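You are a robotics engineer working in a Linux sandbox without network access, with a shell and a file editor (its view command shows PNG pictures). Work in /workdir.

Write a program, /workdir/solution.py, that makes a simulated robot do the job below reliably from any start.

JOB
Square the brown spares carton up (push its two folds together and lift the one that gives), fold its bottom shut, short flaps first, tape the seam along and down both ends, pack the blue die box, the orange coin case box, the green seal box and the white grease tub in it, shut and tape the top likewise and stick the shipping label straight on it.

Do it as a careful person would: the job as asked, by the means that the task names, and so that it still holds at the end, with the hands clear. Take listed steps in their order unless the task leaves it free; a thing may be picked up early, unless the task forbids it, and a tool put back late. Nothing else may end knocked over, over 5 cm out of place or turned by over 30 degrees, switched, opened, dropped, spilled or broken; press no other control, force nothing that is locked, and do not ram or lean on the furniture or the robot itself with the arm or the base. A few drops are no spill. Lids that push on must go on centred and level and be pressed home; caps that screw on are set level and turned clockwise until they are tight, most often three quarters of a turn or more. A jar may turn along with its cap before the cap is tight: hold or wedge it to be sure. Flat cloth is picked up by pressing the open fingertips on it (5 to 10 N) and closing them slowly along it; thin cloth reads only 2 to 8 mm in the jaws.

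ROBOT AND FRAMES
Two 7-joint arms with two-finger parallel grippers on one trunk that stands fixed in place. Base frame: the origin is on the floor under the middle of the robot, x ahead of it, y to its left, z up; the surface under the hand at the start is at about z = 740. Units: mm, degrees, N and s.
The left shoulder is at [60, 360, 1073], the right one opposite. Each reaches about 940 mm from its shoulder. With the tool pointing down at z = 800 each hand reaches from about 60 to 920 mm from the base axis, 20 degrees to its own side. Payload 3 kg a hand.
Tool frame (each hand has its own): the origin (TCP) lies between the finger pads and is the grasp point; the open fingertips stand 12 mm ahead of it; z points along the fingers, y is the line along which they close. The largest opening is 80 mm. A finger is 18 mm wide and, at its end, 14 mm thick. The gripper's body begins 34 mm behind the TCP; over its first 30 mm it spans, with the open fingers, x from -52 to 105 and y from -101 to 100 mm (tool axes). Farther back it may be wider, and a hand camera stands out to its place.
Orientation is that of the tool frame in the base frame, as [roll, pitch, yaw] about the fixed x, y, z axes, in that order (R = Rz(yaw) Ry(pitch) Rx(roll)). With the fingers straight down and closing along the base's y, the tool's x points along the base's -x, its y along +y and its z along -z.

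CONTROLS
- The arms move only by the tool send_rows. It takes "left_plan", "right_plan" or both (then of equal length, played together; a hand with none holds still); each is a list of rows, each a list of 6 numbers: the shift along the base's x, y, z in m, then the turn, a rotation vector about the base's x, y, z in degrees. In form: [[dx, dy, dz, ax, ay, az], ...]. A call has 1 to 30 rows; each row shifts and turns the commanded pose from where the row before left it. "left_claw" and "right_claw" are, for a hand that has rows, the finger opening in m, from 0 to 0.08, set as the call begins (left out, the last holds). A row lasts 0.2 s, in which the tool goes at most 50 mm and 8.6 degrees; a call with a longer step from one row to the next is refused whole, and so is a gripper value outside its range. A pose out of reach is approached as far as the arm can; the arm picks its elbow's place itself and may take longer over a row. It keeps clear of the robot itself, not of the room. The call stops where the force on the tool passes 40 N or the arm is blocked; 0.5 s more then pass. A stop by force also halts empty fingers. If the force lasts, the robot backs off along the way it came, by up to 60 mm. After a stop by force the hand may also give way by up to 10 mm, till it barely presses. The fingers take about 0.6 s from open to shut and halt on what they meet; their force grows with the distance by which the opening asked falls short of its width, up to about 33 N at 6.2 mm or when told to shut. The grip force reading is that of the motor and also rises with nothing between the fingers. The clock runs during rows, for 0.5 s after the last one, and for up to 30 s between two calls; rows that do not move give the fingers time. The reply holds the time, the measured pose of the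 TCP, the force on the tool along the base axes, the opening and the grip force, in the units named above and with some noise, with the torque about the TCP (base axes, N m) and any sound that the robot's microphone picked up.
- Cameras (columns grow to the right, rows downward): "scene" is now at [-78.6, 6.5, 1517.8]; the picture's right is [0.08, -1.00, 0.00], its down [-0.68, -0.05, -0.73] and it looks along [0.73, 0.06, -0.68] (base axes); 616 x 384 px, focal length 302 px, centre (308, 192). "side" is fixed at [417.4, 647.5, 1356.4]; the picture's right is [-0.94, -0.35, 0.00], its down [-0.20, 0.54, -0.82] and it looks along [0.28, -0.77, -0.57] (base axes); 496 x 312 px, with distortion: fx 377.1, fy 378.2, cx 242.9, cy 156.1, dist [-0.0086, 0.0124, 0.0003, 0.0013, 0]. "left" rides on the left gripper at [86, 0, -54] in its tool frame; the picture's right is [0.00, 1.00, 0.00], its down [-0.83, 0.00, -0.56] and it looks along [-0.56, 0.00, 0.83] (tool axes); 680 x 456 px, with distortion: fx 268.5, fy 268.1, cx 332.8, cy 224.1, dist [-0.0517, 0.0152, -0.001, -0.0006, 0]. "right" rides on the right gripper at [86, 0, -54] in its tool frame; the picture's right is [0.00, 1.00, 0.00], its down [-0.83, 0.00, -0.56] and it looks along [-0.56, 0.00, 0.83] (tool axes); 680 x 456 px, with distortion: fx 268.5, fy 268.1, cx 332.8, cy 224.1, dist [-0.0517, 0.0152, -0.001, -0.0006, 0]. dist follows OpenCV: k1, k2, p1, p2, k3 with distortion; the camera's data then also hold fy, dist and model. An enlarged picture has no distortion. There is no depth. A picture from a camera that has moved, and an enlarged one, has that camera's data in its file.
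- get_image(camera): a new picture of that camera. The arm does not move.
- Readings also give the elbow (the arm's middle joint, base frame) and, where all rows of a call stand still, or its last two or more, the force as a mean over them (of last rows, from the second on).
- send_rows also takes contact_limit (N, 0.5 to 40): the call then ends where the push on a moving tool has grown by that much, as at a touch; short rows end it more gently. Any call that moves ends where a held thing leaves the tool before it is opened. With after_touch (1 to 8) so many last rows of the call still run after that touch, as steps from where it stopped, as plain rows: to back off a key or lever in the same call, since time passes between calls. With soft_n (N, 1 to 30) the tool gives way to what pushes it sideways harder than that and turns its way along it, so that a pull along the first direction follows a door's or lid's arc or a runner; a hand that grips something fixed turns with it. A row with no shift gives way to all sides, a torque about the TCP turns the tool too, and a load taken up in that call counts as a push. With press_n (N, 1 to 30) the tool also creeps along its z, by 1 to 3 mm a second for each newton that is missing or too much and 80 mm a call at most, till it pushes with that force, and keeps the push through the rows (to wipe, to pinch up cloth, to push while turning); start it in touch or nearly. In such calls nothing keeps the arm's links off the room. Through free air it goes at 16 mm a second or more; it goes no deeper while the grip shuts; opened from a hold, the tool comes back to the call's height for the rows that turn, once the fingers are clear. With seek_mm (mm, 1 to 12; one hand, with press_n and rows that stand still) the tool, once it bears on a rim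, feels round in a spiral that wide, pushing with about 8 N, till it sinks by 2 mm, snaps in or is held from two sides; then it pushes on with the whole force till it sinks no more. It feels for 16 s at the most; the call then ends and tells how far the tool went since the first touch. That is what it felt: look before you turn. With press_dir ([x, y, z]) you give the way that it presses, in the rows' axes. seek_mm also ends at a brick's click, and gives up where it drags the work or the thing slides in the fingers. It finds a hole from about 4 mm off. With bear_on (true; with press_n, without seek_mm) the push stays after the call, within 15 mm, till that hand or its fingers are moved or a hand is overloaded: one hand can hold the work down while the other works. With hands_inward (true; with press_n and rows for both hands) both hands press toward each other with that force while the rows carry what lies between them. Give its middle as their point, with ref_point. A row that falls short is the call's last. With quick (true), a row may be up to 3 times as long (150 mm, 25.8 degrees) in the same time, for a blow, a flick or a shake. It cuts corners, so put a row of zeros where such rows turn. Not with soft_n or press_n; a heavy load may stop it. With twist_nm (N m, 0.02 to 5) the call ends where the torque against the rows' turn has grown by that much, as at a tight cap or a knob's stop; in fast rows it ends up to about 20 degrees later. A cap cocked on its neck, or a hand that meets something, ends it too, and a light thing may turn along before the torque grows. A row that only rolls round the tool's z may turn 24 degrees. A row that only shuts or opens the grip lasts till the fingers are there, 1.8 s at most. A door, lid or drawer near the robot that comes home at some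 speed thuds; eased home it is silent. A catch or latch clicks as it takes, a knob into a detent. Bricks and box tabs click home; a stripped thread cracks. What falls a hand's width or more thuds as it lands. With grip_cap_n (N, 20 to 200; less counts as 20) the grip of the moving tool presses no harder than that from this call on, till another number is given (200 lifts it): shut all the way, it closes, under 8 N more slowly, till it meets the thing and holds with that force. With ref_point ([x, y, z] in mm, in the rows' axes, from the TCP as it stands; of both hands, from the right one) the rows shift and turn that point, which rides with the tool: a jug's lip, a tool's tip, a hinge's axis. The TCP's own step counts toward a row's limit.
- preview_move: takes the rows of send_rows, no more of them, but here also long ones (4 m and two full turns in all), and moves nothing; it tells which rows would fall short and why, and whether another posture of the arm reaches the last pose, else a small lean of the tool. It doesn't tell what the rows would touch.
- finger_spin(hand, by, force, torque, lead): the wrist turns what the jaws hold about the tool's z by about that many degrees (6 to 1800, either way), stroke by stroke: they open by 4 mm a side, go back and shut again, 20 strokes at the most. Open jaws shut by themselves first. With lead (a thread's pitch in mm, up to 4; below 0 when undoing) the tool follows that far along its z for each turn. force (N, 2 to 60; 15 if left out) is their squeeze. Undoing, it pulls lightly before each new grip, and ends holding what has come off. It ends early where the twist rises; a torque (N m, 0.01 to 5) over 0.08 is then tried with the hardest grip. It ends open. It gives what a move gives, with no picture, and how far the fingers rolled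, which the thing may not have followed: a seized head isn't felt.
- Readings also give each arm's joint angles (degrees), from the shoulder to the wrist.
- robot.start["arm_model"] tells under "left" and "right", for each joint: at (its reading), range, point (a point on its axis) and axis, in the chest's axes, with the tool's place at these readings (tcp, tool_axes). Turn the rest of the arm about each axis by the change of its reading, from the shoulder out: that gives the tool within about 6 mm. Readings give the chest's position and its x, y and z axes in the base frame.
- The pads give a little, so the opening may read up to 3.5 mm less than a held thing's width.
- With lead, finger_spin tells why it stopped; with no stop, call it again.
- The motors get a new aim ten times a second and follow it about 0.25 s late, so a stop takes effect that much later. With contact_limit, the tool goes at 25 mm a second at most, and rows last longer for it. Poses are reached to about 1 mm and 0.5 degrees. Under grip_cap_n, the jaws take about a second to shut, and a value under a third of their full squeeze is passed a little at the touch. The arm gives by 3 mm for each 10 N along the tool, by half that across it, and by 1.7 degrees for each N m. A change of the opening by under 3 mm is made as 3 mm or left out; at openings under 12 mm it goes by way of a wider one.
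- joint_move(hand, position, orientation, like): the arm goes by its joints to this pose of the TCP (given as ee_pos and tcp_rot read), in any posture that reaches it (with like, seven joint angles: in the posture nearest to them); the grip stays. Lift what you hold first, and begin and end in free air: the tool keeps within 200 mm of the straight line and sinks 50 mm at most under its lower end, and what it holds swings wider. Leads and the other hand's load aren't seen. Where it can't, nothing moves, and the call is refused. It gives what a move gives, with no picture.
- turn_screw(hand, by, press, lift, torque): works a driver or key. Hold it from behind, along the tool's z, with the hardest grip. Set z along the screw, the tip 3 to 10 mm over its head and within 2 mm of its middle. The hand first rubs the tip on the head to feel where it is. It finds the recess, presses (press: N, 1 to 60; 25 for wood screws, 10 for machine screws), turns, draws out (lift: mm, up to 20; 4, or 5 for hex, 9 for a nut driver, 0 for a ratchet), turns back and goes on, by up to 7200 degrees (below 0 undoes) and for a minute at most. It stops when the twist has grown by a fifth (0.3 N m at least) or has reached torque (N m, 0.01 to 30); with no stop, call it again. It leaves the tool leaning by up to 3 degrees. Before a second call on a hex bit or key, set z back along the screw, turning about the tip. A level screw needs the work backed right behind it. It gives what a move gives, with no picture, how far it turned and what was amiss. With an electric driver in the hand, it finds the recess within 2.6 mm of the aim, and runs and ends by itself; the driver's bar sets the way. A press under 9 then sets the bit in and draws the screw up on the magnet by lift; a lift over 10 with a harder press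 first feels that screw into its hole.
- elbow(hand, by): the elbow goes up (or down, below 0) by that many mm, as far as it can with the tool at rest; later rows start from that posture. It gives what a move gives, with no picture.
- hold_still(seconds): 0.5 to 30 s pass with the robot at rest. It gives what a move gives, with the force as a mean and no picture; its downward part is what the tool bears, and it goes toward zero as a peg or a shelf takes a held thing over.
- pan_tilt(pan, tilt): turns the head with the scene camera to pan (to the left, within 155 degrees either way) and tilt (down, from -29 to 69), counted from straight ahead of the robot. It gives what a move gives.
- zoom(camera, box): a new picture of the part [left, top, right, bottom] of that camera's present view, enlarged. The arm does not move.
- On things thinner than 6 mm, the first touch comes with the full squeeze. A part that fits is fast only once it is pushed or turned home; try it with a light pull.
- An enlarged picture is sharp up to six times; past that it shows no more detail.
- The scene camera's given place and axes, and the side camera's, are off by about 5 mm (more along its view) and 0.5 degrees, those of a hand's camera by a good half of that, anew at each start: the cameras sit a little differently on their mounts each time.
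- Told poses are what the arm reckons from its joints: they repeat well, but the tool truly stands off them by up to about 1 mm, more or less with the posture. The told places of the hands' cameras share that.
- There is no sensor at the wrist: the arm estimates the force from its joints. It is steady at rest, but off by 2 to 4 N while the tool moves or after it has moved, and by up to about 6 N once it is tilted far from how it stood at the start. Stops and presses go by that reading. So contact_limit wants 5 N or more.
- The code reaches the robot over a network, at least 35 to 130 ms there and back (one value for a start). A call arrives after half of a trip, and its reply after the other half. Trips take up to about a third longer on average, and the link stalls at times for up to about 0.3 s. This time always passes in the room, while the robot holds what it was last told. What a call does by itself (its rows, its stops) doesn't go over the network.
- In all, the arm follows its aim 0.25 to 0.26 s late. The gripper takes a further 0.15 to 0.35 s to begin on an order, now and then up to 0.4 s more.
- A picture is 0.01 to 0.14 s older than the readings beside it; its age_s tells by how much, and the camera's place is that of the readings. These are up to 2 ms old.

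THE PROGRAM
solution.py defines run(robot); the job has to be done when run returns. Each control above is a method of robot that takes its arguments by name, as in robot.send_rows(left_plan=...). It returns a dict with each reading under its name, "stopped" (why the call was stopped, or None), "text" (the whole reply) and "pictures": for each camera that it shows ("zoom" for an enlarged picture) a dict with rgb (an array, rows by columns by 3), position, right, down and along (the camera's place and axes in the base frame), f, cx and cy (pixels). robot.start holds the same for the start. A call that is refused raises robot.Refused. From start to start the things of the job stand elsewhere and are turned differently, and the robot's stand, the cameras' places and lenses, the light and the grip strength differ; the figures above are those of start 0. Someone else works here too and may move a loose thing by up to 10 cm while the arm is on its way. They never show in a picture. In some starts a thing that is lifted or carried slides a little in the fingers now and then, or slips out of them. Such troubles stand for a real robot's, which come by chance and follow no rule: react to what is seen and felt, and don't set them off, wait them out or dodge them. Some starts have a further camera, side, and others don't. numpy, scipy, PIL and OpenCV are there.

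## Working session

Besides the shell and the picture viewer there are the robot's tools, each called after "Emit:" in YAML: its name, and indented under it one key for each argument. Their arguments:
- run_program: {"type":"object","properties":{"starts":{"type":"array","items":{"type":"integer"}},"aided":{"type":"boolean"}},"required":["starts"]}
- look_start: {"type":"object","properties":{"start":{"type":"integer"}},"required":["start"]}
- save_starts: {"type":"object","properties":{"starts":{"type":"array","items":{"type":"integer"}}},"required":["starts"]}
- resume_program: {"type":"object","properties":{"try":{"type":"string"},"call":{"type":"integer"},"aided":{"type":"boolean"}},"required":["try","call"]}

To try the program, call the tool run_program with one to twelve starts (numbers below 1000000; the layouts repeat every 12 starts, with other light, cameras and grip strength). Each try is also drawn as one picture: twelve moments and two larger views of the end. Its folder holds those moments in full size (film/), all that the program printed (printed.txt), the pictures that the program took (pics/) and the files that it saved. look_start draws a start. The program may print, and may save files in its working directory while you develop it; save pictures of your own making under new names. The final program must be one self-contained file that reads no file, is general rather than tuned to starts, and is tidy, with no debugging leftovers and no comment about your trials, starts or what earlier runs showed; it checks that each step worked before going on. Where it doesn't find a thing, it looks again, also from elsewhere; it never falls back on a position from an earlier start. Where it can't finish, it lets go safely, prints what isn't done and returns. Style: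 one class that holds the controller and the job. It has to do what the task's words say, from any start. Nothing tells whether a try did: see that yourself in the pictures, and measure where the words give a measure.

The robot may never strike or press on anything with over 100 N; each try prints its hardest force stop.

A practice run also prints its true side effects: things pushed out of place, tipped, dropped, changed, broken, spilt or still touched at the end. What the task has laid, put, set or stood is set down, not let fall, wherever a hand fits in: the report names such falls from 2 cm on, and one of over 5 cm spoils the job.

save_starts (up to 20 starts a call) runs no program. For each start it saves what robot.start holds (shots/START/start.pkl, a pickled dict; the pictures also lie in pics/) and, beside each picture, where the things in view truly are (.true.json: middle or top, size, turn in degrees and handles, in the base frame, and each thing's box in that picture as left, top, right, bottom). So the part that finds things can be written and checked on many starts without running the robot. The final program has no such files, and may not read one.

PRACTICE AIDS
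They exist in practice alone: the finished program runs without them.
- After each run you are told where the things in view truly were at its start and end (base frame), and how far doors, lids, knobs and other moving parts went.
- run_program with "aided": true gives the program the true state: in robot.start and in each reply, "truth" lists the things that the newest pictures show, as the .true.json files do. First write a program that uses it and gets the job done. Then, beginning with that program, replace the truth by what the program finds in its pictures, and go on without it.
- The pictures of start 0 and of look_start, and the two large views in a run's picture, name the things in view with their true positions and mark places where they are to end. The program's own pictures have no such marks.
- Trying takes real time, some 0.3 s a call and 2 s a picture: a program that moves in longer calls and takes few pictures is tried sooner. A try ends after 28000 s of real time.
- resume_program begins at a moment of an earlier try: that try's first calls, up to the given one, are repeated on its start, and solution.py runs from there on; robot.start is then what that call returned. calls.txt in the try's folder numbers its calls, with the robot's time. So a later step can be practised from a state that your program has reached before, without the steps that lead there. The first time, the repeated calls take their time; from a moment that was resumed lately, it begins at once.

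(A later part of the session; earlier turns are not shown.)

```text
truly, at the end (base frame, mm): brown spares carton middle [623.0, -291.0, 792.0], turned 169.0 degrees; blue die box middle [628.0, -262.0, 765.0], turned -12.0 degrees; brown spares carton inside top [638.0, -216.0, 748.0], turned 169.0 degrees; orange coin case box middle [639.0, -195.0, 761.0], turned -100.0 degrees; green seal box middle [640.0, -191.0, 791.0], turned 79.0 degrees; white grease tub middle [629.0, -258.0, 804.0], turned 47.0 degrees; shipping label middle [639.0, -180.0, 845.0], turned -102.0 degrees; brown spares carton front top flap middle [630.0, -253.0, 843.0], turned to 90.2 degrees (shut 90.0, open 0.0); brown spares carton right top flap middle [563.0, -199.0, 839.0], turned to 89.9 degrees (shut 90.0, open 0.0); brown spares carton left top flap middle [707.0, -231.0, 839.0], turned to 90.7 degrees (shut 90.0, open 0.0); red tape gun middle [737.0, -606.0, 769.0], turned 11.0 degrees; brown spares carton back top flap middle [639.0, -177.0, 843.0], turned to 90.1 degrees (shut 90.0, open 0.0); brown spares carton right wall middle [525.0, -193.0, 792.0], turned to 87.6 degrees (shut 90.0, open 0.0); brown spares carton front bottom flap middle [630.0, -253.0, 742.0], turned to 90.0 degrees (shut 90.0, open 0.0); brown spares carton left wall middle [744.0, -236.0, 792.0], turned to 87.6 degrees (shut 90.0, open 0.0); brown spares carton right bottom flap middle [563.0, -199.0, 745.0], turned to 89.7 degrees (shut 90.0, open 0.0)
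truly, parts that move: brown spares carton left bottom flap turns from 90 (shut) to 0 (open) degrees: 0 at the start, 0 to 149 on the way, 89.7 at the end; brown spares carton front bottom flap turns from 90 (shut) to 0 (open) degrees: 0 at the start, -0.3 to 90.3 on the way, 90 at the end; brown spares carton back bottom flap turns from 90 (shut) to 0 (open) degrees: 0 at the start, 0 to 90.3 on the way, 90 at the end; brown spares carton left wall turns from 90 (shut) to 0 (open) degrees: 2 at the start, 2 to 133.8 on the way, 87.6 at the end; brown spares carton right bottom flap turns from 90 (shut) to 0 (open) degrees: -0 at the start, -0 to 157.8 on the way, 89.7 at the end; brown spares carton back wall turns from 90 (shut) to 0 (open) degrees: 178 at the start, 46.2 to 178 on the way, 92.4 at the end; brown spares carton right wall turns from 90 (shut) to 0 (open) degrees: 2 at the start, 2 to 133.8 on the way, 87.6 at the end; brown spares carton left top flap turns from 90 (shut) to 0 (open) degrees: 0 at the start, 0 to 155.1 on the way, 90.7 at the end

start 18: the program ran to its end; ended at 838 s after 370 calls; force stops 0; side effects: none; picture: runs/056_start18/film.png
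truly, at the start (base frame, mm): brown spares carton middle [740.0, -195.0, 742.0], turned -90.0 degrees; blue die box middle [631.0, 43.0, 760.0], turned 98.0 degrees; brown spares carton inside top [695.0, -195.0, 818.0], turned -90.0 degrees; orange coin case box middle [756.0, 55.0, 757.0], turned -59.0 degrees; green seal box middle [618.0, 190.0, 752.0], turned 16.0 degrees; white grease tub middle [783.0, -30.0, 759.0], turned 105.0 degrees; shipping label middle [845.0, 90.0, 815.0], turned -90.0 degrees; brown spares carton back bottom flap middle [651.0, -345.0, 751.0], turned to 0.0 degrees (shut 90.0, open 0.0); brown spares carton right bottom flap middle [655.0, -380.0, 744.0], turned to -0.0 degrees (shut 90.0, open 0.0); brown spares carton front bottom flap middle [651.0, -195.0, 742.0], turned to 0.0 degrees (shut 90.0, open 0.0); brown spares carton left bottom flap middle [655.0, -160.0, 748.0], turned to 0.0 degrees (shut 90.0, open 0.0); brown spares carton back wall middle [740.0, -345.0, 751.0], turned to 178.0 degrees (shut 90.0, open 0.0); brown spares carton right wall middle [740.0, -380.0, 744.0], turned to 2.0 degrees (shut 90.0, open 0.0); brown spares carton left wall middle [740.0, -160.0, 748.0], turned to 2.0 degrees (shut 90.0, open 0.0); label feeder middle [871.0, 90.0, 777.0], turned -90.0 degrees; brown spares carton back top flap middle [829.0, -345.0, 751.0], turned to 0.0 degrees (shut 90.0, open 0.0)
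truly, at the end (base frame, mm): brown spares carton middle [623.0, -292.0, 792.0], turned 170.0 degrees; blue die box middle [628.0, -260.0, 765.0], turned 170.0 degrees; brown spares carton inside top [637.0, -217.0, 748.0], turned 170.0 degrees; orange coin case box middle [637.0, -195.0, 761.0], turned -101.0 degrees; green seal box middle [637.0, -193.0, 791.0], turned 79.0 degrees; white grease tub middle [627.0, -261.0, 804.0], turned 4.0 degrees; shipping label middle [636.0, -183.0, 845.0], turned -99.0 degrees; brown spares carton front top flap middle [630.0, -255.0, 843.0], turned to 90.2 degrees (shut 90.0, open 0.0); brown spares carton right top flap middle [561.0, -202.0, 839.0], turned to 89.9 degrees (shut 90.0, open 0.0); brown spares carton left top flap middle [706.0, -230.0, 839.0], turned to 90.6 degrees (shut 90.0, open 0.0); brown spares carton back top flap middle [637.0, -177.0, 843.0], turned to 90.1 degrees (shut 90.0, open 0.0); brown spares carton right wall middle [524.0, -197.0, 792.0], turned to 87.5 degrees (shut 90.0, open 0.0); red tape gun middle [751.0, -609.0, 769.0], turned 10.0 degrees; brown spares carton front bottom flap middle [630.0, -254.0, 742.0], turned to 89.9 degrees (shut 90.0, open 0.0); brown spares carton right bottom flap middle [561.0, -202.0, 745.0], turned to 89.7 degrees (shut 90.0, open 0.0); brown spares carton left wall middle [744.0, -235.0, 792.0], turned to 87.5 degrees (shut 90.0, open 0.0)
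truly, parts that move: brown spares carton back bottom flap turns from 90 (shut) to 0 (open) degrees: 0 at the start, 0 to 90.3 on the way, 90 at the end; brown spares carton right bottom flap turns from 90 (shut) to 0 (open) degrees: -0 at the start, -0 to 157.7 on the way, 89.7 at the end; brown spares carton front bottom flap turns from 90 (shut) to 0 (open) degrees: 0 at the start, -0.1 to 90.3 on the way, 89.9 at the end; brown spares carton left bottom flap turns from 90 (shut) to 0 (open) degrees: 0 at the start, 0 to 149.3 on the way, 89.7 at the end; brown spares carton back wall turns from 90 (shut) to 0 (open) degrees: 178 at the start, 46.4 to 178 on the way, 92.5 at the end; brown spares carton right wall turns from 90 (shut) to 0 (open) degrees: 2 at the start, 2 to 133.6 on the way, 87.5 at the end; brown spares carton left wall turns from 90 (shut) to 0 (open) degrees: 2 at the start, 2 to 133.6 on the way, 87.5 at the end; brown spares carton back top flap turns from 90 (shut) to 0 (open) degrees: 0 at the start, -127.5 to 90.3 on the way, 90.1 at the end

start 19: the program ran to its end; ended at 814 s after 345 calls; force stops 0; side effects: none; picture: runs/056_start19/film.png
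truly, at the start (base frame, mm): brown spares carton middle [697.0, -230.0, 742.0], turned -100.0 degrees; blue die box middle [628.0, -48.0, 760.0], turned -16.0 degrees; brown spares carton inside top [654.0, -222.0, 818.0], turned -100.0 degrees; orange coin case box middle [638.0, 75.0, 757.0], turned -170.0 degrees; green seal box middle [721.0, 201.0, 752.0], turned 88.0 degrees; white grease tub middle [757.0, 55.0, 759.0], turned 48.0 degrees; shipping label middle [855.0, 32.0, 815.0], turned -87.0 degrees; brown spares carton back bottom flap middle [583.0, -361.0, 751.0], turned to 0.0 degrees (shut 90.0, open 0.0); brown spares carton back wall middle [671.0, -377.0, 751.0], turned to 178.0 degrees (shut 90.0, open 0.0); brown spares carton front bottom flap middle [610.0, -214.0, 742.0], turned to 0.0 degrees (shut 90.0, open 0.0); brown spares carton back top flap middle [758.0, -393.0, 751.0], turned to 0.0 degrees (shut 90.0, open 0.0); brown spares carton left bottom flap middle [620.0, -180.0, 748.0], turned to 0.0 degrees (shut 90.0, open 0.0); brown spares carton left wall middle [704.0, -195.0, 748.0], turned to 2.0 degrees (shut 90.0, open 0.0); brown spares carton front top flap middle [785.0, -245.0, 742.0], turned to 0.0 degrees (shut 90.0, open 0.0); brown spares carton left top flap middle [787.0, -210.0, 748.0], turned to 0.0 degrees (shut 90.0, open 0.0); label feeder middle [881.0, 34.0, 777.0], turned -87.0 degrees
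truly, at the end (base frame, mm): brown spares carton middle [627.0, -291.0, 792.0], turned 171.0 degrees; blue die box middle [630.0, -261.0, 765.0], turned -9.0 degrees; brown spares carton inside top [639.0, -216.0, 748.0], turned 171.0 degrees; orange coin case box middle [637.0, -193.0, 761.0], turned -98.0 degrees; green seal box middle [637.0, -189.0, 791.0], turned 81.0 degrees; white grease tub middle [631.0, -259.0, 804.0], turned 128.0 degrees; shipping label middle [637.0, -182.0, 845.0], turned -97.0 degrees; brown spares carton front top flap middle [633.0, -254.0, 843.0], turned to 90.0 degrees (shut 90.0, open 0.0); brown spares carton right top flap middle [563.0, -202.0, 839.0], turned to 89.7 degrees (shut 90.0, open 0.0); brown spares carton left top flap middle [708.0, -228.0, 838.0], turned to 91.6 degrees (shut 90.0, open 0.0); brown spares carton right wall middle [525.0, -198.0, 792.0], turned to 87.5 degrees (shut 90.0, open 0.0); brown spares carton back top flap middle [638.0, -176.0, 843.0], turned to 89.9 degrees (shut 90.0, open 0.0); brown spares carton front bottom flap middle [633.0, -254.0, 742.0], turned to 90.0 degrees (shut 90.0, open 0.0); red tape gun middle [778.0, -598.0, 769.0], turned 16.0 degrees; brown spares carton left wall middle [746.0, -232.0, 792.0], turned to 87.5 degrees (shut 90.0, open 0.0)
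truly, parts that move: brown spares carton back bottom flap turns from 90 (shut) to 0 (open) degrees: 0 at the start, 0 to 90.1 on the way, 90 at the end; brown spares carton back wall turns from 90 (shut) to 0 (open) degrees: 178 at the start, 46.2 to 178 on the way, 92.5 at the end; brown spares carton front bottom flap turns from 90 (shut) to 0 (open) degrees: 0 at the start, 0 to 90.1 on the way, 90 at the end; brown spares carton back top flap turns from 90 (shut) to 0 (open) degrees: 0 at the start, -128.3 to 90.1 on the way, 89.9 at the end; brown spares carton left bottom flap turns from 90 (shut) to 0 (open) degrees: 0 at the start, 0 to 149.5 on the way, 89.7 at the end; brown spares carton left wall turns from 90 (shut) to 0 (open) degrees: 2 at the start, 2 to 133.8 on the way, 87.5 at the end; brown spares carton front top flap turns from 90 (shut) to 0 (open) degrees: 0 at the start, -127.4 to 90.1 on the way, 90 at the end; brown spares carton left top flap turns from 90 (shut) to 0 (open) degrees: 0 at the start, 0 to 156.5 on the way, 91.6 at the end

start 20: the program ran to its end; ended at 804 s after 352 calls; force stops 0; side effects: none; picture: runs/056_start20/film.png
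truly, at the start (base frame, mm): brown spares carton middle [696.0, -210.0, 742.0], turned -94.0 degrees; blue die box middle [684.0, -40.0, 760.0], turned -161.0 degrees; brown spares carton inside top [651.0, -207.0, 818.0], turned -94.0 degrees; orange coin case box middle [695.0, 220.0, 757.0], turned 128.0 degrees; green seal box middle [714.0, 88.0, 752.0], turned 151.0 degrees; white grease tub middle [877.0, -55.0, 759.0], turned -67.0 degrees; shipping label middle [838.0, 151.0, 815.0], turned -87.0 degrees; label feeder middle [864.0, 153.0, 777.0], turned -87.0 degrees; brown spares carton back bottom flap middle [597.0, -354.0, 751.0], turned to 0.0 degrees (shut 90.0, open 0.0); brown spares carton back wall middle [685.0, -360.0, 751.0], turned to 178.0 degrees (shut 90.0, open 0.0); brown spares carton front bottom flap middle [607.0, -204.0, 742.0], turned to 0.0 degrees (shut 90.0, open 0.0); brown spares carton left bottom flap middle [614.0, -169.0, 748.0], turned to 0.0 degrees (shut 90.0, open 0.0); brown spares carton left wall middle [698.0, -175.0, 748.0], turned to 2.0 degrees (shut 90.0, open 0.0); brown spares carton back top flap middle [774.0, -366.0, 751.0], turned to 0.0 degrees (shut 90.0, open 0.0); brown spares carton front top flap middle [784.0, -217.0, 742.0], turned to 0.0 degrees (shut 90.0, open 0.0); brown spares carton left top flap middle [783.0, -181.0, 748.0], turned to 0.0 degrees (shut 90.0, open 0.0)
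truly, at the end (base frame, mm): brown spares carton middle [627.0, -184.0, 792.0], turned 166.0 degrees; blue die box middle [634.0, -151.0, 765.0], turned 165.0 degrees; brown spares carton inside top [646.0, -109.0, 748.0], turned 166.0 degrees; orange coin case box middle [648.0, -87.0, 761.0], turned 75.0 degrees; green seal box middle [649.0, -83.0, 791.0], turned -105.0 degrees; white grease tub middle [636.0, -150.0, 804.0], turned -172.0 degrees; shipping label middle [652.0, -74.0, 845.0], turned -103.0 degrees; red tape gun middle [757.0, -565.0, 769.0], turned -3.0 degrees; brown spares carton front top flap middle [637.0, -147.0, 843.0], turned to 90.2 degrees (shut 90.0, open 0.0); brown spares carton back top flap middle [650.0, -70.0, 843.0], turned to 90.1 degrees (shut 90.0, open 0.0); brown spares carton right top flap middle [572.0, -89.0, 839.0], turned to 89.9 degrees (shut 90.0, open 0.0); brown spares carton back wall middle [659.0, -33.0, 792.0], turned to 92.5 degrees (shut 90.0, open 0.0)
truly, parts that move: brown spares carton back bottom flap turns from 90 (shut) to 0 (open) degrees: 0 at the start, 0 to 90.3 on the way, 90 at the end; brown spares carton back wall turns from 90 (shut) to 0 (open) degrees: 178 at the start, 46.3 to 178 on the way, 92.5 at the end; brown spares carton front bottom flap turns from 90 (shut) to 0 (open) degrees: 0 at the start, -0.1 to 90.3 on the way, 90 at the end; brown spares carton left bottom flap turns from 90 (shut) to 0 (open) degrees: 0 at the start, 0 to 148.4 on the way, 89.7 at the end; brown spares carton left wall turns from 90 (shut) to 0 (open) degrees: 2 at the start, 2 to 133.7 on the way, 87.5 at the end; brown spares carton back top flap turns from 90 (shut) to 0 (open) degrees: 0 at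 the start, -128.6 to 90.3 on the way, 90.1 at the end; brown spares carton front top flap turns from 90 (shut) to 0 (open) degrees: 0 at the start, -128.3 to 90.3 on the way, 90.2 at the end; brown spares carton left top flap turns from 90 (shut) to 0 (open) degrees: 0 at the start, 0 to 154.8 on the way, 90.5 at the end

start 21: the program ran to its end; ended at 677 s after 330 calls; force stops 0; side effects: none; picture: runs/056_start21/film.png
truly, at the start (base frame, mm): brown spares carton middle [759.0, -205.0, 742.0], turned -120.0 degrees; blue die box middle [634.0, 34.0, 760.0], turned -90.0 degrees; brown spares carton inside top [720.0, -182.0, 818.0], turned -120.0 degrees; orange coin case box middle [723.0, 165.0, 757.0], turned 104.0 degrees; green seal box middle [621.0, 201.0, 752.0], turned 89.0 degrees; white grease tub middle [714.0, 0.0, 759.0], turned -78.0 degrees; shipping label middle [844.0, 46.0, 815.0], turned -56.0 degrees; brown spares carton back bottom flap middle [606.0, -289.0, 751.0], turned to 0.0 degrees (shut 90.0, open 0.0); brown spares carton right bottom flap middle [592.0, -322.0, 744.0], turned to -0.0 degrees (shut 90.0, open 0.0); brown spares carton back wall middle [683.0, -334.0, 751.0], turned to 178.0 degrees (shut 90.0, open 0.0); brown spares carton right wall middle [665.0, -365.0, 744.0], turned to 2.0 degrees (shut 90.0, open 0.0); brown spares carton back top flap middle [760.0, -379.0, 751.0], turned to 0.0 degrees (shut 90.0, open 0.0); brown spares carton front bottom flap middle [682.0, -160.0, 742.0], turned to 0.0 degrees (shut 90.0, open 0.0); brown spares carton left bottom flap middle [703.0, -132.0, 748.0], turned to 0.0 degrees (shut 90.0, open 0.0); brown spares carton left wall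 middle [776.0, -175.0, 748.0], turned to 2.0 degrees (shut 90.0, open 0.0); brown spares carton front top flap middle [835.0, -250.0, 742.0], turned to 0.0 degrees (shut 90.0, open 0.0)
truly, at the end (base frame, mm): brown spares carton middle [636.0, -185.0, 792.0], turned 166.0 degrees; blue die box middle [642.0, -156.0, 766.0], turned -14.0 degrees; brown spares carton inside top [654.0, -110.0, 750.0], turned 166.0 degrees; orange coin case box middle [655.0, -90.0, 762.0], turned 76.0 degrees; green seal box middle [657.0, -88.0, 793.0], turned 76.0 degrees; white grease tub middle [641.0, -154.0, 805.0], turned 146.0 degrees; shipping label middle [844.0, 46.0, 815.0], turned -56.0 degrees; brown spares carton right top flap middle [541.0, -86.0, 879.0], turned to -0.0 degrees (shut 90.0, open 0.0); brown spares carton back top flap middle [674.0, -1.0, 859.0], turned to -74.1 degrees (shut 90.0, open 0.0); brown spares carton right wall middle [542.0, -83.0, 794.0], turned to 87.5 degrees (shut 90.0, open 0.0); brown spares carton front top flap middle [626.0, -223.0, 853.0], turned to -73.4 degrees (shut 90.0, open 0.0); brown spares carton left top flap middle [758.0, -139.0, 879.0], turned to 0.6 degrees (shut 90.0, open 0.0); brown spares carton back wall middle [666.0, -35.0, 797.0], turned to 92.5 degrees (shut 90.0, open 0.0); brown spares carton right bottom flap middle [580.0, -90.0, 748.0], turned to 89.7 degrees (shut 90.0, open 0.0); brown spares carton back bottom flap middle [657.0, -70.0, 744.0], turned to 88.4 degrees (shut 90.0, open 0.0); brown spares carton front bottom flap middle [645.0, -147.0, 742.0], turned to 88.4 degrees (shut 90.0, open 0.0)
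truly, parts that move: brown spares carton back bottom flap turns from 90 (shut) to 0 (open) degrees: 0 at the start, 0 to 89.6 on the way, 88.4 at the end; brown spares carton right bottom flap turns from 90 (shut) to 0 (open) degrees: -0 at the start, -0 to 157.2 on the way, 89.7 at the end; brown spares carton back wall turns from 90 (shut) to 0 (open) degrees: 178 at the start, 46.5 to 178 on the way, 92.5 at the end; brown spares carton right wall turns from 90 (shut) to 0 (open) degrees: 2 at the start, 2 to 133.5 on the way, 87.5 at the end; brown spares carton back top flap turns from 90 (shut) to 0 (open) degrees: 0 at the start, -131.5 to 1.3 on the way, -74.1 at the end; brown spares carton front bottom flap turns from 90 (shut) to 0 (open) degrees: 0 at the start, 0 to 89.8 on the way, 88.4 at the end; brown spares carton left bottom flap turns from 90 (shut) to 0 (open) degrees: 0 at the start, 0 to 151.5 on the way, 89.7 at the end; brown spares carton left wall turns from 90 (shut) to 0 (open) degrees: 2 at the start, 2 to 133.5 on the way, 87.5 at the end

start 22: the program ran to its end; ended at 893 s after 390 calls; force stops 0; side effects: none; picture: runs/056_start22/film.png
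truly, at the start (base frame, mm): brown spares carton middle [695.0, -227.0, 742.0], turned -97.0 degrees; blue die box middle [727.0, 30.0, 760.0], turned -90.0 degrees; brown spares carton inside top [650.0, -221.0, 818.0], turned -97.0 degrees; orange coin case box middle [689.0, 180.0, 757.0], turned -11.0 degrees; green seal box middle [884.0, 160.0, 752.0], turned -2.0 degrees; white grease tub middle [891.0, -86.0, 759.0], turned 101.0 degrees; shipping label middle [855.0, 35.0, 815.0], turned -98.0 degrees; brown spares carton back bottom flap middle [588.0, -364.0, 751.0], turned to 0.0 degrees (shut 90.0, open 0.0); brown spares carton front bottom flap middle [606.0, -216.0, 742.0], turned to 0.0 degrees (shut 90.0, open 0.0); brown spares carton left bottom flap middle [615.0, -181.0, 748.0], turned to 0.0 degrees (shut 90.0, open 0.0); brown spares carton back wall middle [676.0, -375.0, 751.0], turned to 178.0 degrees (shut 90.0, open 0.0); label feeder middle [880.0, 31.0, 777.0], turned -98.0 degrees; brown spares carton left wall middle [699.0, -192.0, 748.0], turned to 2.0 degrees (shut 90.0, open 0.0); brown spares carton back top flap middle [764.0, -386.0, 751.0], turned to 0.0 degrees (shut 90.0, open 0.0); brown spares carton front top flap middle [783.0, -238.0, 742.0], turned to 0.0 degrees (shut 90.0, open 0.0)
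truly, at the end (base frame, mm): brown spares carton middle [610.0, -288.0, 792.0], turned 167.0 degrees; blue die box middle [615.0, -256.0, 765.0], turned -12.0 degrees; brown spares carton inside top [627.0, -213.0, 748.0], turned 167.0 degrees; orange coin case box middle [627.0, -190.0, 761.0], turned 77.0 degrees; green seal box middle [627.0, -187.0, 791.0], turned 78.0 degrees; white grease tub middle [616.0, -256.0, 804.0], turned 10.0 degrees; shipping label middle [627.0, -178.0, 845.0], turned -103.0 degrees; brown spares carton front top flap middle [618.0, -251.0, 843.0], turned to 90.2 degrees (shut 90.0, open 0.0); brown spares carton right top flap middle [552.0, -194.0, 839.0], turned to 90.2 degrees (shut 90.0, open 0.0); brown spares carton left top flap middle [695.0, -230.0, 839.0], turned to 90.2 degrees (shut 90.0, open 0.0); brown spares carton back top flap middle [629.0, -174.0, 843.0], turned to 90.1 degrees (shut 90.0, open 0.0); red tape gun middle [756.0, -594.0, 769.0], turned 18.0 degrees; brown spares carton right wall middle [515.0, -187.0, 793.0], turned to 87.5 degrees (shut 90.0, open 0.0); brown spares carton front bottom flap middle [618.0, -250.0, 742.0], turned to 89.8 degrees (shut 90.0, open 0.0); brown spares carton left wall middle [733.0, -237.0, 793.0], turned to 87.5 degrees (shut 90.0, open 0.0)
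truly, parts that move: brown spares carton back bottom flap turns from 90 (shut) to 0 (open) degrees: 0 at the start, 0 to 89.8 on the way, 89.8 at the end; brown spares carton front bottom flap turns from 90 (shut) to 0 (open) degrees: 0 at the start, -0.3 to 89.8 on the way, 89.8 at the end; brown spares carton left bottom flap turns from 90 (shut) to 0 (open) degrees: 0 at the start, 0 to 150.8 on the way, 89.7 at the end; brown spares carton back wall turns from 90 (shut) to 0 (open) degrees: 178 at the start, 46 to 178 on the way, 92.5 at the end; brown spares carton left wall turns from 90 (shut) to 0 (open) degrees: 2 at the start, 2 to 134 on the way, 87.5 at the end; brown spares carton back top flap turns from 90 (shut) to 0 (open) degrees: 0 at the start, -129.2 to 90.3 on the way, 90.1 at the end; brown spares carton front top flap turns from 90 (shut) to 0 (open) degrees: 0 at the start, -129.6 to 90.3 on the way, 90.2 at the end; brown spares carton left top flap turns from 90 (shut) to 0 (open) degrees: 0 at the start, 0 to 154.2 on the way, 90.2 at the end

start 23: the program ran to its end; ended at 284 s after 133 calls; force stops 0; side effects: sp carton back bottom is still touched; sp carton front bottom is still touched; sp gun is still touched; picture: runs/056_start23/film.png
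truly, at the start (base frame, mm): brown spares carton middle [719.0, -156.0, 742.0], turned -82.0 degrees; blue die box middle [618.0, 262.0, 760.0], turned -143.0 degrees; brown spares carton inside top [674.0, -162.0, 818.0], turned -82.0 degrees; orange coin case box middle [718.0, 218.0, 757.0], turned -74.0 degrees; green seal box middle [616.0, 46.0, 752.0], turned -59.0 degrees; white grease tub middle [720.0, 54.0, 759.0], turned 172.0 degrees; shipping label middle [867.0, 69.0, 815.0], turned -63.0 degrees; brown spares carton back bottom flap middle [651.0, -317.0, 751.0], turned to 0.0 degrees (shut 90.0, open 0.0); brown spares carton right bottom flap middle [660.0, -351.0, 744.0], turned to -0.0 degrees (shut 90.0, open 0.0); brown spares carton front bottom flap middle [631.0, -168.0, 742.0], turned to 0.0 degrees (shut 90.0, open 0.0); brown spares carton back wall middle [739.0, -305.0, 751.0], turned to 178.0 degrees (shut 90.0, open 0.0); brown spares carton left bottom flap middle [630.0, -133.0, 748.0], turned to 0.0 degrees (shut 90.0, open 0.0); brown spares carton right wall middle [744.0, -340.0, 744.0], turned to 2.0 degrees (shut 90.0, open 0.0); brown spares carton left wall middle [714.0, -121.0, 748.0], turned to 2.0 degrees (shut 90.0, open 0.0); label feeder middle [890.0, 81.0, 777.0], turned -63.0 degrees; brown spares carton back top flap middle [827.0, -292.0, 751.0], turned to 0.0 degrees (shut 90.0, open 0.0)
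truly, at the end (base frame, mm): brown spares carton middle [634.0, -188.0, 866.0], turned -16.0 degrees; blue die box middle [634.0, 401.0, 760.0], turned 166.0 degrees; brown spares carton inside top [655.0, -115.0, 911.0], turned -16.0 degrees; orange coin case box middle [632.0, 318.0, 757.0], turned -104.0 degrees; green seal box middle [633.0, 558.0, 752.0], turned -105.0 degrees; white grease tub middle [633.0, 481.0, 759.0], turned 172.0 degrees; shipping label middle [867.0, 69.0, 815.0], turned -63.0 degrees; brown spares carton left bottom flap middle [586.0, -97.0, 913.0], turned to 89.7 degrees (shut 90.0, open 0.0); red tape gun middle [677.0, -432.0, 1025.0], turned 0.0 degrees; brown spares carton left wall middle [550.0, -85.0, 866.0], turned to 87.4 degrees (shut 90.0, open 0.0); brown spares carton front bottom flap middle [644.0, -152.0, 918.0], turned to 89.1 degrees (shut 90.0, open 0.0); brown spares carton back bottom flap middle [671.0, -79.0, 918.0], turned to 88.8 degrees (shut 90.0, open 0.0); brown spares carton back wall middle [682.0, -42.0, 867.0], turned to 92.6 degrees (shut 90.0, open 0.0); brown spares carton left top flap middle [550.0, -85.0, 781.0], turned to 0.0 degrees (shut 90.0, open 0.0); brown spares carton right bottom flap middle [729.0, -134.0, 912.0], turned to 91.7 degrees (shut 90.0, open 0.0); brown spares carton front top flap middle [634.0, -187.0, 778.0], turned to 2.2 degrees (shut 90.0, open 0.0)
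truly, parts that move: brown spares carton back bottom flap turns from 90 (shut) to 0 (open) degrees: 0 at the start, 0 to 88.8 on the way, 88.8 at the end; brown spares carton right bottom flap turns from 90 (shut) to 0 (open) degrees: -0 at the start, -0 to 156.4 on the way, 91.7 at the end; brown spares carton front bottom flap turns from 90 (shut) to 0 (open) degrees: 0 at the start, 0 to 89.1 on the way, 89.1 at the end; brown spares carton back wall turns from 90 (shut) to 0 (open) degrees: 178 at the start, 46.8 to 178 on the way, 92.6 at the end; brown spares carton left bottom flap turns from 90 (shut) to 0 (open) degrees: 0 at the start, 0 to 151.2 on the way, 89.7 at the end; brown spares carton right wall turns from 90 (shut) to 0 (open) degrees: 2 at the start, 2 to 133.2 on the way, 87.4 at the end; brown spares carton left wall turns from 90 (shut) to 0 (open) degrees: 2 at the start, 2 to 133.2 on the way, 87.4 at the end; brown spares carton back top flap turns from 90 (shut) to 0 (open) degrees: 0 at the start, -1.1 to 1.1 on the way, -1.1 at the end
```

```bash
cd /workdir; dev/sm 056; wc -l v2/*.py; cat v2/go
```

```text
12: 5:c+98/100 9:c+96/90 FAIL@10 RuntimeError: cannot find the label
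13: 4:#119OOR 5:c+100/100 9:c+97/100 L u -2 v 36 angle -0.4  DONE 859
14: 1:#20SLIP 1:orange>115 5:c+100/100 7:green>155 9:c+97/100 L u -2 v 35 angle 0.2  DONE 834
15: 1:#19SLIP 1:orange>55 5:c+99/100 9:c+96/100 L u 3 v 35 angle 0.0  DONE 874
16: 5:c-100/80x2 5:near end 0 True 5:c-100/80 FAIL@5 RuntimeError: the tape does not go on
17: 5:c+100/100 9:gung0.74 9:c+97/90 L u -1 v 35 angle -0.0  DONE 805
18: 5:c+100/100 9:c+98/90 L u -1 v 33 angle 0.5  DONE 838
19: 5:c+100/100 9:c+96/90 L u -3 v 32 angle 0.1  DONE 814
20: 5:gung0.74 5:c+98/100 9:c+96/90 L u -3 v 35 angle -0.0  DONE 804
21: 1:red>45 1:red>52 1:#69SLIP 1:red>117 5:#150SLIP 5:gun>95x2 5:c+100/100 7:#276SLIP in carton red None (ar 7:red>189 7:redg0.75 7:red-tilt 180x2 7:#294SLIP in carton red None (ar 7:red>63 7:red-tilt 180x2 in carton red None (ar 7:red>822 7:redg0.72 7:red-tilt 176 FAIL@7 RuntimeError: cannot take the grease tub
22: 1:#57SLIP 1:green>396 1:red>72 5:near end 0 False 5:c+100/100 9:c+96/100 L u -3 v 34 angle 0.1  DONE 893
23: 5:gung0.72 FAIL@5 RuntimeError: the gun is not seen in the hand
    92 v2/a_head.py
   170 v2/a_shapes.py
   165 v2/b_ctrl.py
   186 v2/c_eyes.py
   218 v2/d_carton.py
   186 v2/e_tape.py
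   311 v2/f_goods.py
   189 v2/g_label.py
    13 v2/rect.py
    97 v2/truth.py
    10 v2/x1.py
    13 v2/x10.py
    31 v2/x2.py
    19 v2/x3.py
    31 v2/x4.py
    10 v2/x5.py
    12 v2/x6.py
    19 v2/x7.py
     3 v2/x8.py
    19 v2/x9.py
     2 v2/xx.py
  1796 total
#!/usr/bin/env python3
# go [first last [rundir]] [q]
import sys,glob,base64,pickle,subprocess
a=sys.argv[1:]; loud='q' not in a; a=[x for x in a if x!='q']; first,last=(int(a[0]),int(a[1])) if a else (0,99); st=None
if first:
    f=glob.glob(f'/workdir/runs/{a[2]}*/**/cp{first}.pkl',recursive=True)[0]; b=open(f,'rb').read(); st=base64.b64encode(b).decode(); print(f,'call',pickle.loads(b)['n'])
open('/workdir/v2/xx.py','w').write(f'def run(robot):\n    work(robot,{first},{last},{st!r},{loud})\n')
subprocess.run(['/workdir/v2/mk','xx.py'])
```

```bash
cd /workdir/v2; cat a_head.py a_shapes.py
```

```text
"""Squares a flat carton, shuts and tapes its bottom, packs it, shuts and tapes its top and labels it.

Lengths are in mm and angles in degrees, in the robot's base frame. A pose is (point, rotation matrix).
"""
import itertools
from types import SimpleNamespace

import cv2
import numpy as np
from scipy.ndimage import map_coordinates
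from scipy.optimize import minimize
from scipy.spatial.transform import Rotation

X, Y, Z = np.eye(3)
HANDS = {'left': 1, 'right': -1}
SHOULDERS = {hand: np.array([60.0, 360.0 * side, 1073.0]) for hand, side in HANDS.items()}
POSTURE = [5, -12, -3, 132, 0, 61, 0]
DOWN = np.diag([-1.0, 1.0, -1.0])
TABLE = 740.0

LENGTH, WIDTH, HEIGHT, FLAP, BOARD = 220.0, 150.0, 101.0, 75.0, 3.4
RIM_INVERTED, RIM_UPRIGHT, FLOOR = TABLE + 177.0, TABLE + 104.4, TABLE + 3.4
WORK_INSET, WORK_Y, WORK_YAW = 98.0, -110.0, -14.0

GUN_GRIP, GUN_HEIGHT, HANDLE_WIDTH = 58.0, TABLE + 29, 22.0
ROLLER, ROLLER_RADIUS = np.array([GUN_GRIP - 235, -33.0, 0.0]), 12.0
TAB = 50.0
LABEL_LENGTH, LABEL_WIDTH, LABEL_HEIGHT, LABEL_FOLD, LABEL_ASIDE = 114.0, 76.0, TABLE + 75, 19.0, 35.0

GOODS = {'blue': (70.0, 50.0, 40.0), 'orange': (65.0, 50.0, 35.0), 'green': (75.0, 45.0, 25.0), 'red': (48.0, 48.0, 38.0)}
NAMES = {'blue': 'die box', 'orange': 'coin case box', 'green': 'seal box', 'red': 'grease tub'}
PARKING, PARKING_FROM = {'green': 560, 'red': 480, 'blue': 400, 'orange': 320}, 320
# In packing order: jaws on the long side, the hand's tilt, the place to the left of the seam, how far from the
# middle and how far below the top it is gripped, and what it lies on. All stay clear of the short flaps' sweep.
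PACKING = {'blue': (True, 25, -45, 0, 4, None), 'orange': (False, 18, 22, 20, 2, None),
           'green': (False, 15, 26, 24, 8, 'orange'), 'red': (False, 15, -44, 0, 20, 'blue')}


def vec(*values):
    return np.array(values, float)


def unit(v):
    return v / np.linalg.norm(v)


def sin(angle):
    return np.sin(np.radians(angle))


def cos(angle):
    return np.cos(np.radians(angle))


def heading(angle):
    return vec(cos(angle), sin(angle), 0)


def bearing(v):
    return np.degrees(np.arctan2(v[1], v[0]))


def wrap(angle, period=360):
    return (angle + period / 2) % period - period / 2


def at_height(point, z):
    return vec(point[0], point[1], z)


def turn(axis, angle):
    return Rotation.from_rotvec(unit(axis) * angle, degrees=True).as_matrix()


def turn_vector(matrix):
    return Rotation.from_matrix(matrix).as_rotvec(degrees=True)


def frame(z, x):
    """The tool's rotation with its fingers along z and its camera towards x."""
    z = unit(z)
    x = unit(x - z * (x @ z))
    return np.column_stack([x, np.cross(z, x), z])


def tilted(camera, tilt, roll=0):
    """Fingers down, tilted towards the camera's side, which faces the heading camera, and rolled sideways."""
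    return frame(heading(camera) * sin(tilt) - Z * cos(tilt), heading(camera)) @ turn(X, roll)


def span(first, last, step):
    return np.linspace(first, last, int(np.ceil(abs(last - first) / step)) + 1)


def ramp(value, no, yes):
    """Evidence from -1, where value reaches no, to 1, where it reaches yes."""
    return np.clip(2 * (value - no) / (yes - no) - 1, -1, 1)


def block(xs, ys, zs):
    return np.array([(x, y, z) for x in xs for y in ys for z in zs], float)


def drum(x, y, radius, zs):
    return np.array([(x + radius * cos(a), y + radius * sin(a), z) for a in range(0, 360, 15) for z in zs])


def placed(parts, x, y, yaw):
    """A shape (a list of convex parts, each an array of corners) stood on the table."""
    rotation = turn(Z, yaw)
    return [part @ rotation.T + (x, y, TABLE) for part in parts]


def project(view, points):
    local = (points - view.origin) @ view.axes
    return local[..., :2] / np.maximum(local[..., 2:], 5) * view.focal + view.centre


def back_project(view, pixel, z):
    ray = view.axes @ np.append((pixel - view.centre) / view.focal, 1)
    return view.origin + ray * (z - view.origin[2]) / min(ray[2], -1e-3)


def silhouette(view, parts):
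    mask = np.zeros(view.light.shape, np.uint8)
    for part in parts:
        cv2.fillConvexPoly(mask, cv2.convexHull(np.round(project(view, part) * 16).astype(np.int32)), 1, shift=4)
    return mask


def sample(view, image, points):
    """The image's values at the points, and NaN where the view doesn't show them."""
    columns, rows = np.moveaxis(np.round(project(view, points)).astype(int), -1, 0)
    height, width = image.shape
    inside = (0 <= rows) & (rows < height) & (0 <= columns) & (columns < width)
    rows, columns = rows.clip(0, height - 1), columns.clip(0, width - 1)
    return np.where(inside & view.open[rows, columns], image[rows, columns], np.nan)


def evidence(view, *materials):
    """How much each pixel looks like one of the materials: -1 to 1, and 0 where the fingers hide the room."""
    red, blue, light = view.red, view.blue, view.light
    tests = {
        'table': lambda: [ramp(np.hypot(red, blue), 0.2, 0.1), ramp(light, 0.6, 0.4), ramp(light, -1.0, -0.7)],
        'card': lambda: [ramp(red - blue, 0.18, 0.42), ramp(red, 0.03, 0.15), ramp(blue, -0.03, -0.15), ramp(red, 0.75, 0.6)],
        'tape': lambda: [ramp(blue, -0.45, -0.62), ramp(red, 0.25, 0.35), ramp(red, 0.75, 0.6)],
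        'white': lambda: [ramp(light, 0.35, 0.65), ramp(red - blue, 0.35, 0.2)],
        'blue': lambda: [ramp(blue, 0.14, 0.3), ramp(red, 0.02, -0.1)],
        'green': lambda: [ramp(red, -0.1, -0.24), ramp(blue - 0.4 * np.maximum(red, -1.2), -0.03, -0.09)],
        'orange': lambda: [ramp(red + 0.25 * np.maximum(blue, -1), 0.29, 0.37), ramp(blue + 0.22 * red, 0, -0.06)],
        'red': lambda: [ramp(red, 0.45, 0.8), ramp(blue, -0.5, -0.3)],
    }
    return np.max([np.min(tests[material](), axis=0) for material in materials], axis=0) * view.open


def filled(image, convex=False):
    """The evidence with its creases and holes closed over; if convex, each patch is filled to its hull."""
    image = cv2.morphologyEx(image, cv2.MORPH_CLOSE, np.ones((5, 5), np.uint8))
    patches = np.zeros(image.shape, np.uint8)
    for outline in cv2.findContours((image > 0).astype(np.uint8), cv2.RETR_EXTERNAL, cv2.CHAIN_APPROX_SIMPLE)[0]:
        cv2.fillPoly(patches, [cv2.convexHull(outline) if convex else outline], 1)
    image[cv2.erode(patches, np.ones((3, 3), np.uint8)) > 0] = 1
    return image


def covered(views, maps, parts):
    """The sum of the maps inside the silhouettes of the parts."""
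    return sum(float(image[silhouette(view, parts).view(bool)].sum()) for view, image in zip(views, maps))


def fit(views, maps, shape, start, steps):
    """Varies the arguments of shape till its silhouettes cover the most evidence.

    Returns them, and a grade up to 1 that tells how well the inside differs from the surroundings.
    """
    soft = [cv2.GaussianBlur(image, (0, 0), 1.2) for image in maps]
    best = vec(*start)
    for scale in (1, 0.25):
        simplex = np.vstack([best, best + np.diag(steps) * scale])
        best = minimize(lambda values: -covered(views, soft, shape(*values)), best, method='Nelder-Mead',
                        options={'initial_simplex': simplex, 'xatol': 0.15, 'fatol': np.inf, 'maxfev': 400}).x
    inside, around, hidden = [], [], 0
    for view, image in zip(views, maps):
        mask = silhouette(view, shape(*best))
        near, far = (cv2.dilate(mask, np.ones((size, size), np.uint8)) for size in (5, 11))
        inside += list(image[(mask > 0) & view.open])
        around += list(image[(far > near) & view.open])
        hidden += np.count_nonzero(mask[~view.open])
    seen = min(len(inside), len(around)) > 60 and hidden < 0.6 * len(inside)
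    grade = (np.mean(inside) - np.mean(around)) / 2 if seen else 0
    return best, grade


def blobs(view, image, z, least):
    """The middles of the patches of evidence that would cover at least so many mm2 at height z, largest first."""
    mask = cv2.morphologyEx((image > 0).astype(np.uint8), cv2.MORPH_CLOSE, np.ones((5, 5), np.uint8))
    _, _, stats, middles = cv2.connectedComponentsWithStats(mask)
    found = []
    for pixels, middle in zip(stats[1:, cv2.CC_STAT_AREA], middles[1:]):
        point, beside, below = (back_project(view, middle + step, z) for step in ((0, 0), (1, 0), (0, 1)))
        area = pixels * np.linalg.norm(np.cross(beside - point, below - point))
        if area > least and pixels > 25:
            found.append((area, point))
    return [point for _, point in sorted(found, key=lambda patch: -patch[0])]


FLAT = [block((-LENGTH / 2 - 2, LENGTH / 2 + WIDTH + 2), (-HEIGHT / 2 - FLAP, HEIGHT / 2 + FLAP), (2, 9))]
GUN = [block((-60 - GUN_GRIP, 68 - GUN_GRIP), (-9.6, 9.6), (13, 45.2)), drum(131 - GUN_GRIP, 26.5, 36, (58,))]
LID = [drum(0, 0, 24.5, (29, 38))]
TUBS = [[drum(0, 0, 24, (0, 38))], [drum(0, 0, 24, (-19, 19)) @ turn(X, 90) + 24 * Z]]


def label(z):
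    return [block((-LABEL_LENGTH / 2, LABEL_LENGTH / 2), (-LABEL_WIDTH / 2, LABEL_WIDTH / 2), (z - TABLE,))]


def tube(lean):
    """The opened carton, lying on a long wall."""
    corners = block((-LENGTH / 2 - BOARD, LENGTH / 2 + BOARD), (-HEIGHT / 2 - FLAP, HEIGHT / 2 + FLAP), (0, WIDTH + 2 * BOARD))
    return [corners + corners[:, 2:] * vec(sin(lean), 0, cos(lean) - 1)]


def standing(rim, short, left, right, shear=0):
    """The standing carton, out of square by shear, with its short, left and right flaps leaning in by these angles."""
    length, width, rim = LENGTH / 2 + BOARD, WIDTH / 2 + BOARD, rim - TABLE
    parts = [block((-length, length), (-width, width), (0, rim))]
    for side, angle in ((1, left), (-1, right)):
        flap = block((2 - LENGTH / 2, LENGTH / 2 - 2), (0, BOARD), (0, FLAP)) @ turn(X, angle).T
        parts.append((flap + (0, WIDTH / 2, rim)) * (1, side, 1))
        flap = block((0, BOARD), (2 - WIDTH / 2, WIDTH / 2 - 2), (0, FLAP)) @ turn(Y, -short).T
        parts.append((flap + (LENGTH / 2, 0, rim - BOARD)) * (side, 1, 1))
    return [part + part[:, 1:2] * vec(sin(shear), cos(shear) - 1, 0) for part in parts]


def box(size):
    length, width, height = size
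    return [block((-length / 2, length / 2), (-width / 2, width / 2), (0, height))]


def cloud(xs, ys, zs):
    """Points about 10 mm apart that fill a block."""
    return block(*(span(*limits, 10) for limits in (xs, ys, zs)))


HAND = np.vstack([cloud((-24, 24), (-101, 101), (-94, -34)), cloud((-52, 52), (-45, 45), (-200, -50)),
                  cloud((24, 106), (-22, 22), (-76, -36))])


def fingers(opening):
    """Points that fill both fingers, in the tool's axes."""
    points = cloud((-9, 9), (opening / 2, opening / 2 + 14), (-34, 12))
    points[:, 1] += np.interp(points[:, 2], [-34, -8], [12, 0])
    return np.vstack([points, points * (1, -1, 1)])


def hits(points, things, margin):
    """Whether any of the points lies within margin of one of the things that stand on the table."""
    for thing in things:
        local = (points - thing.point) @ turn(Z, thing.yaw)
        if (np.abs(local) < np.multiply(thing.size, (0.5, 0.5, 1)) + margin).all(axis=1).any():
            return True
    return False
```

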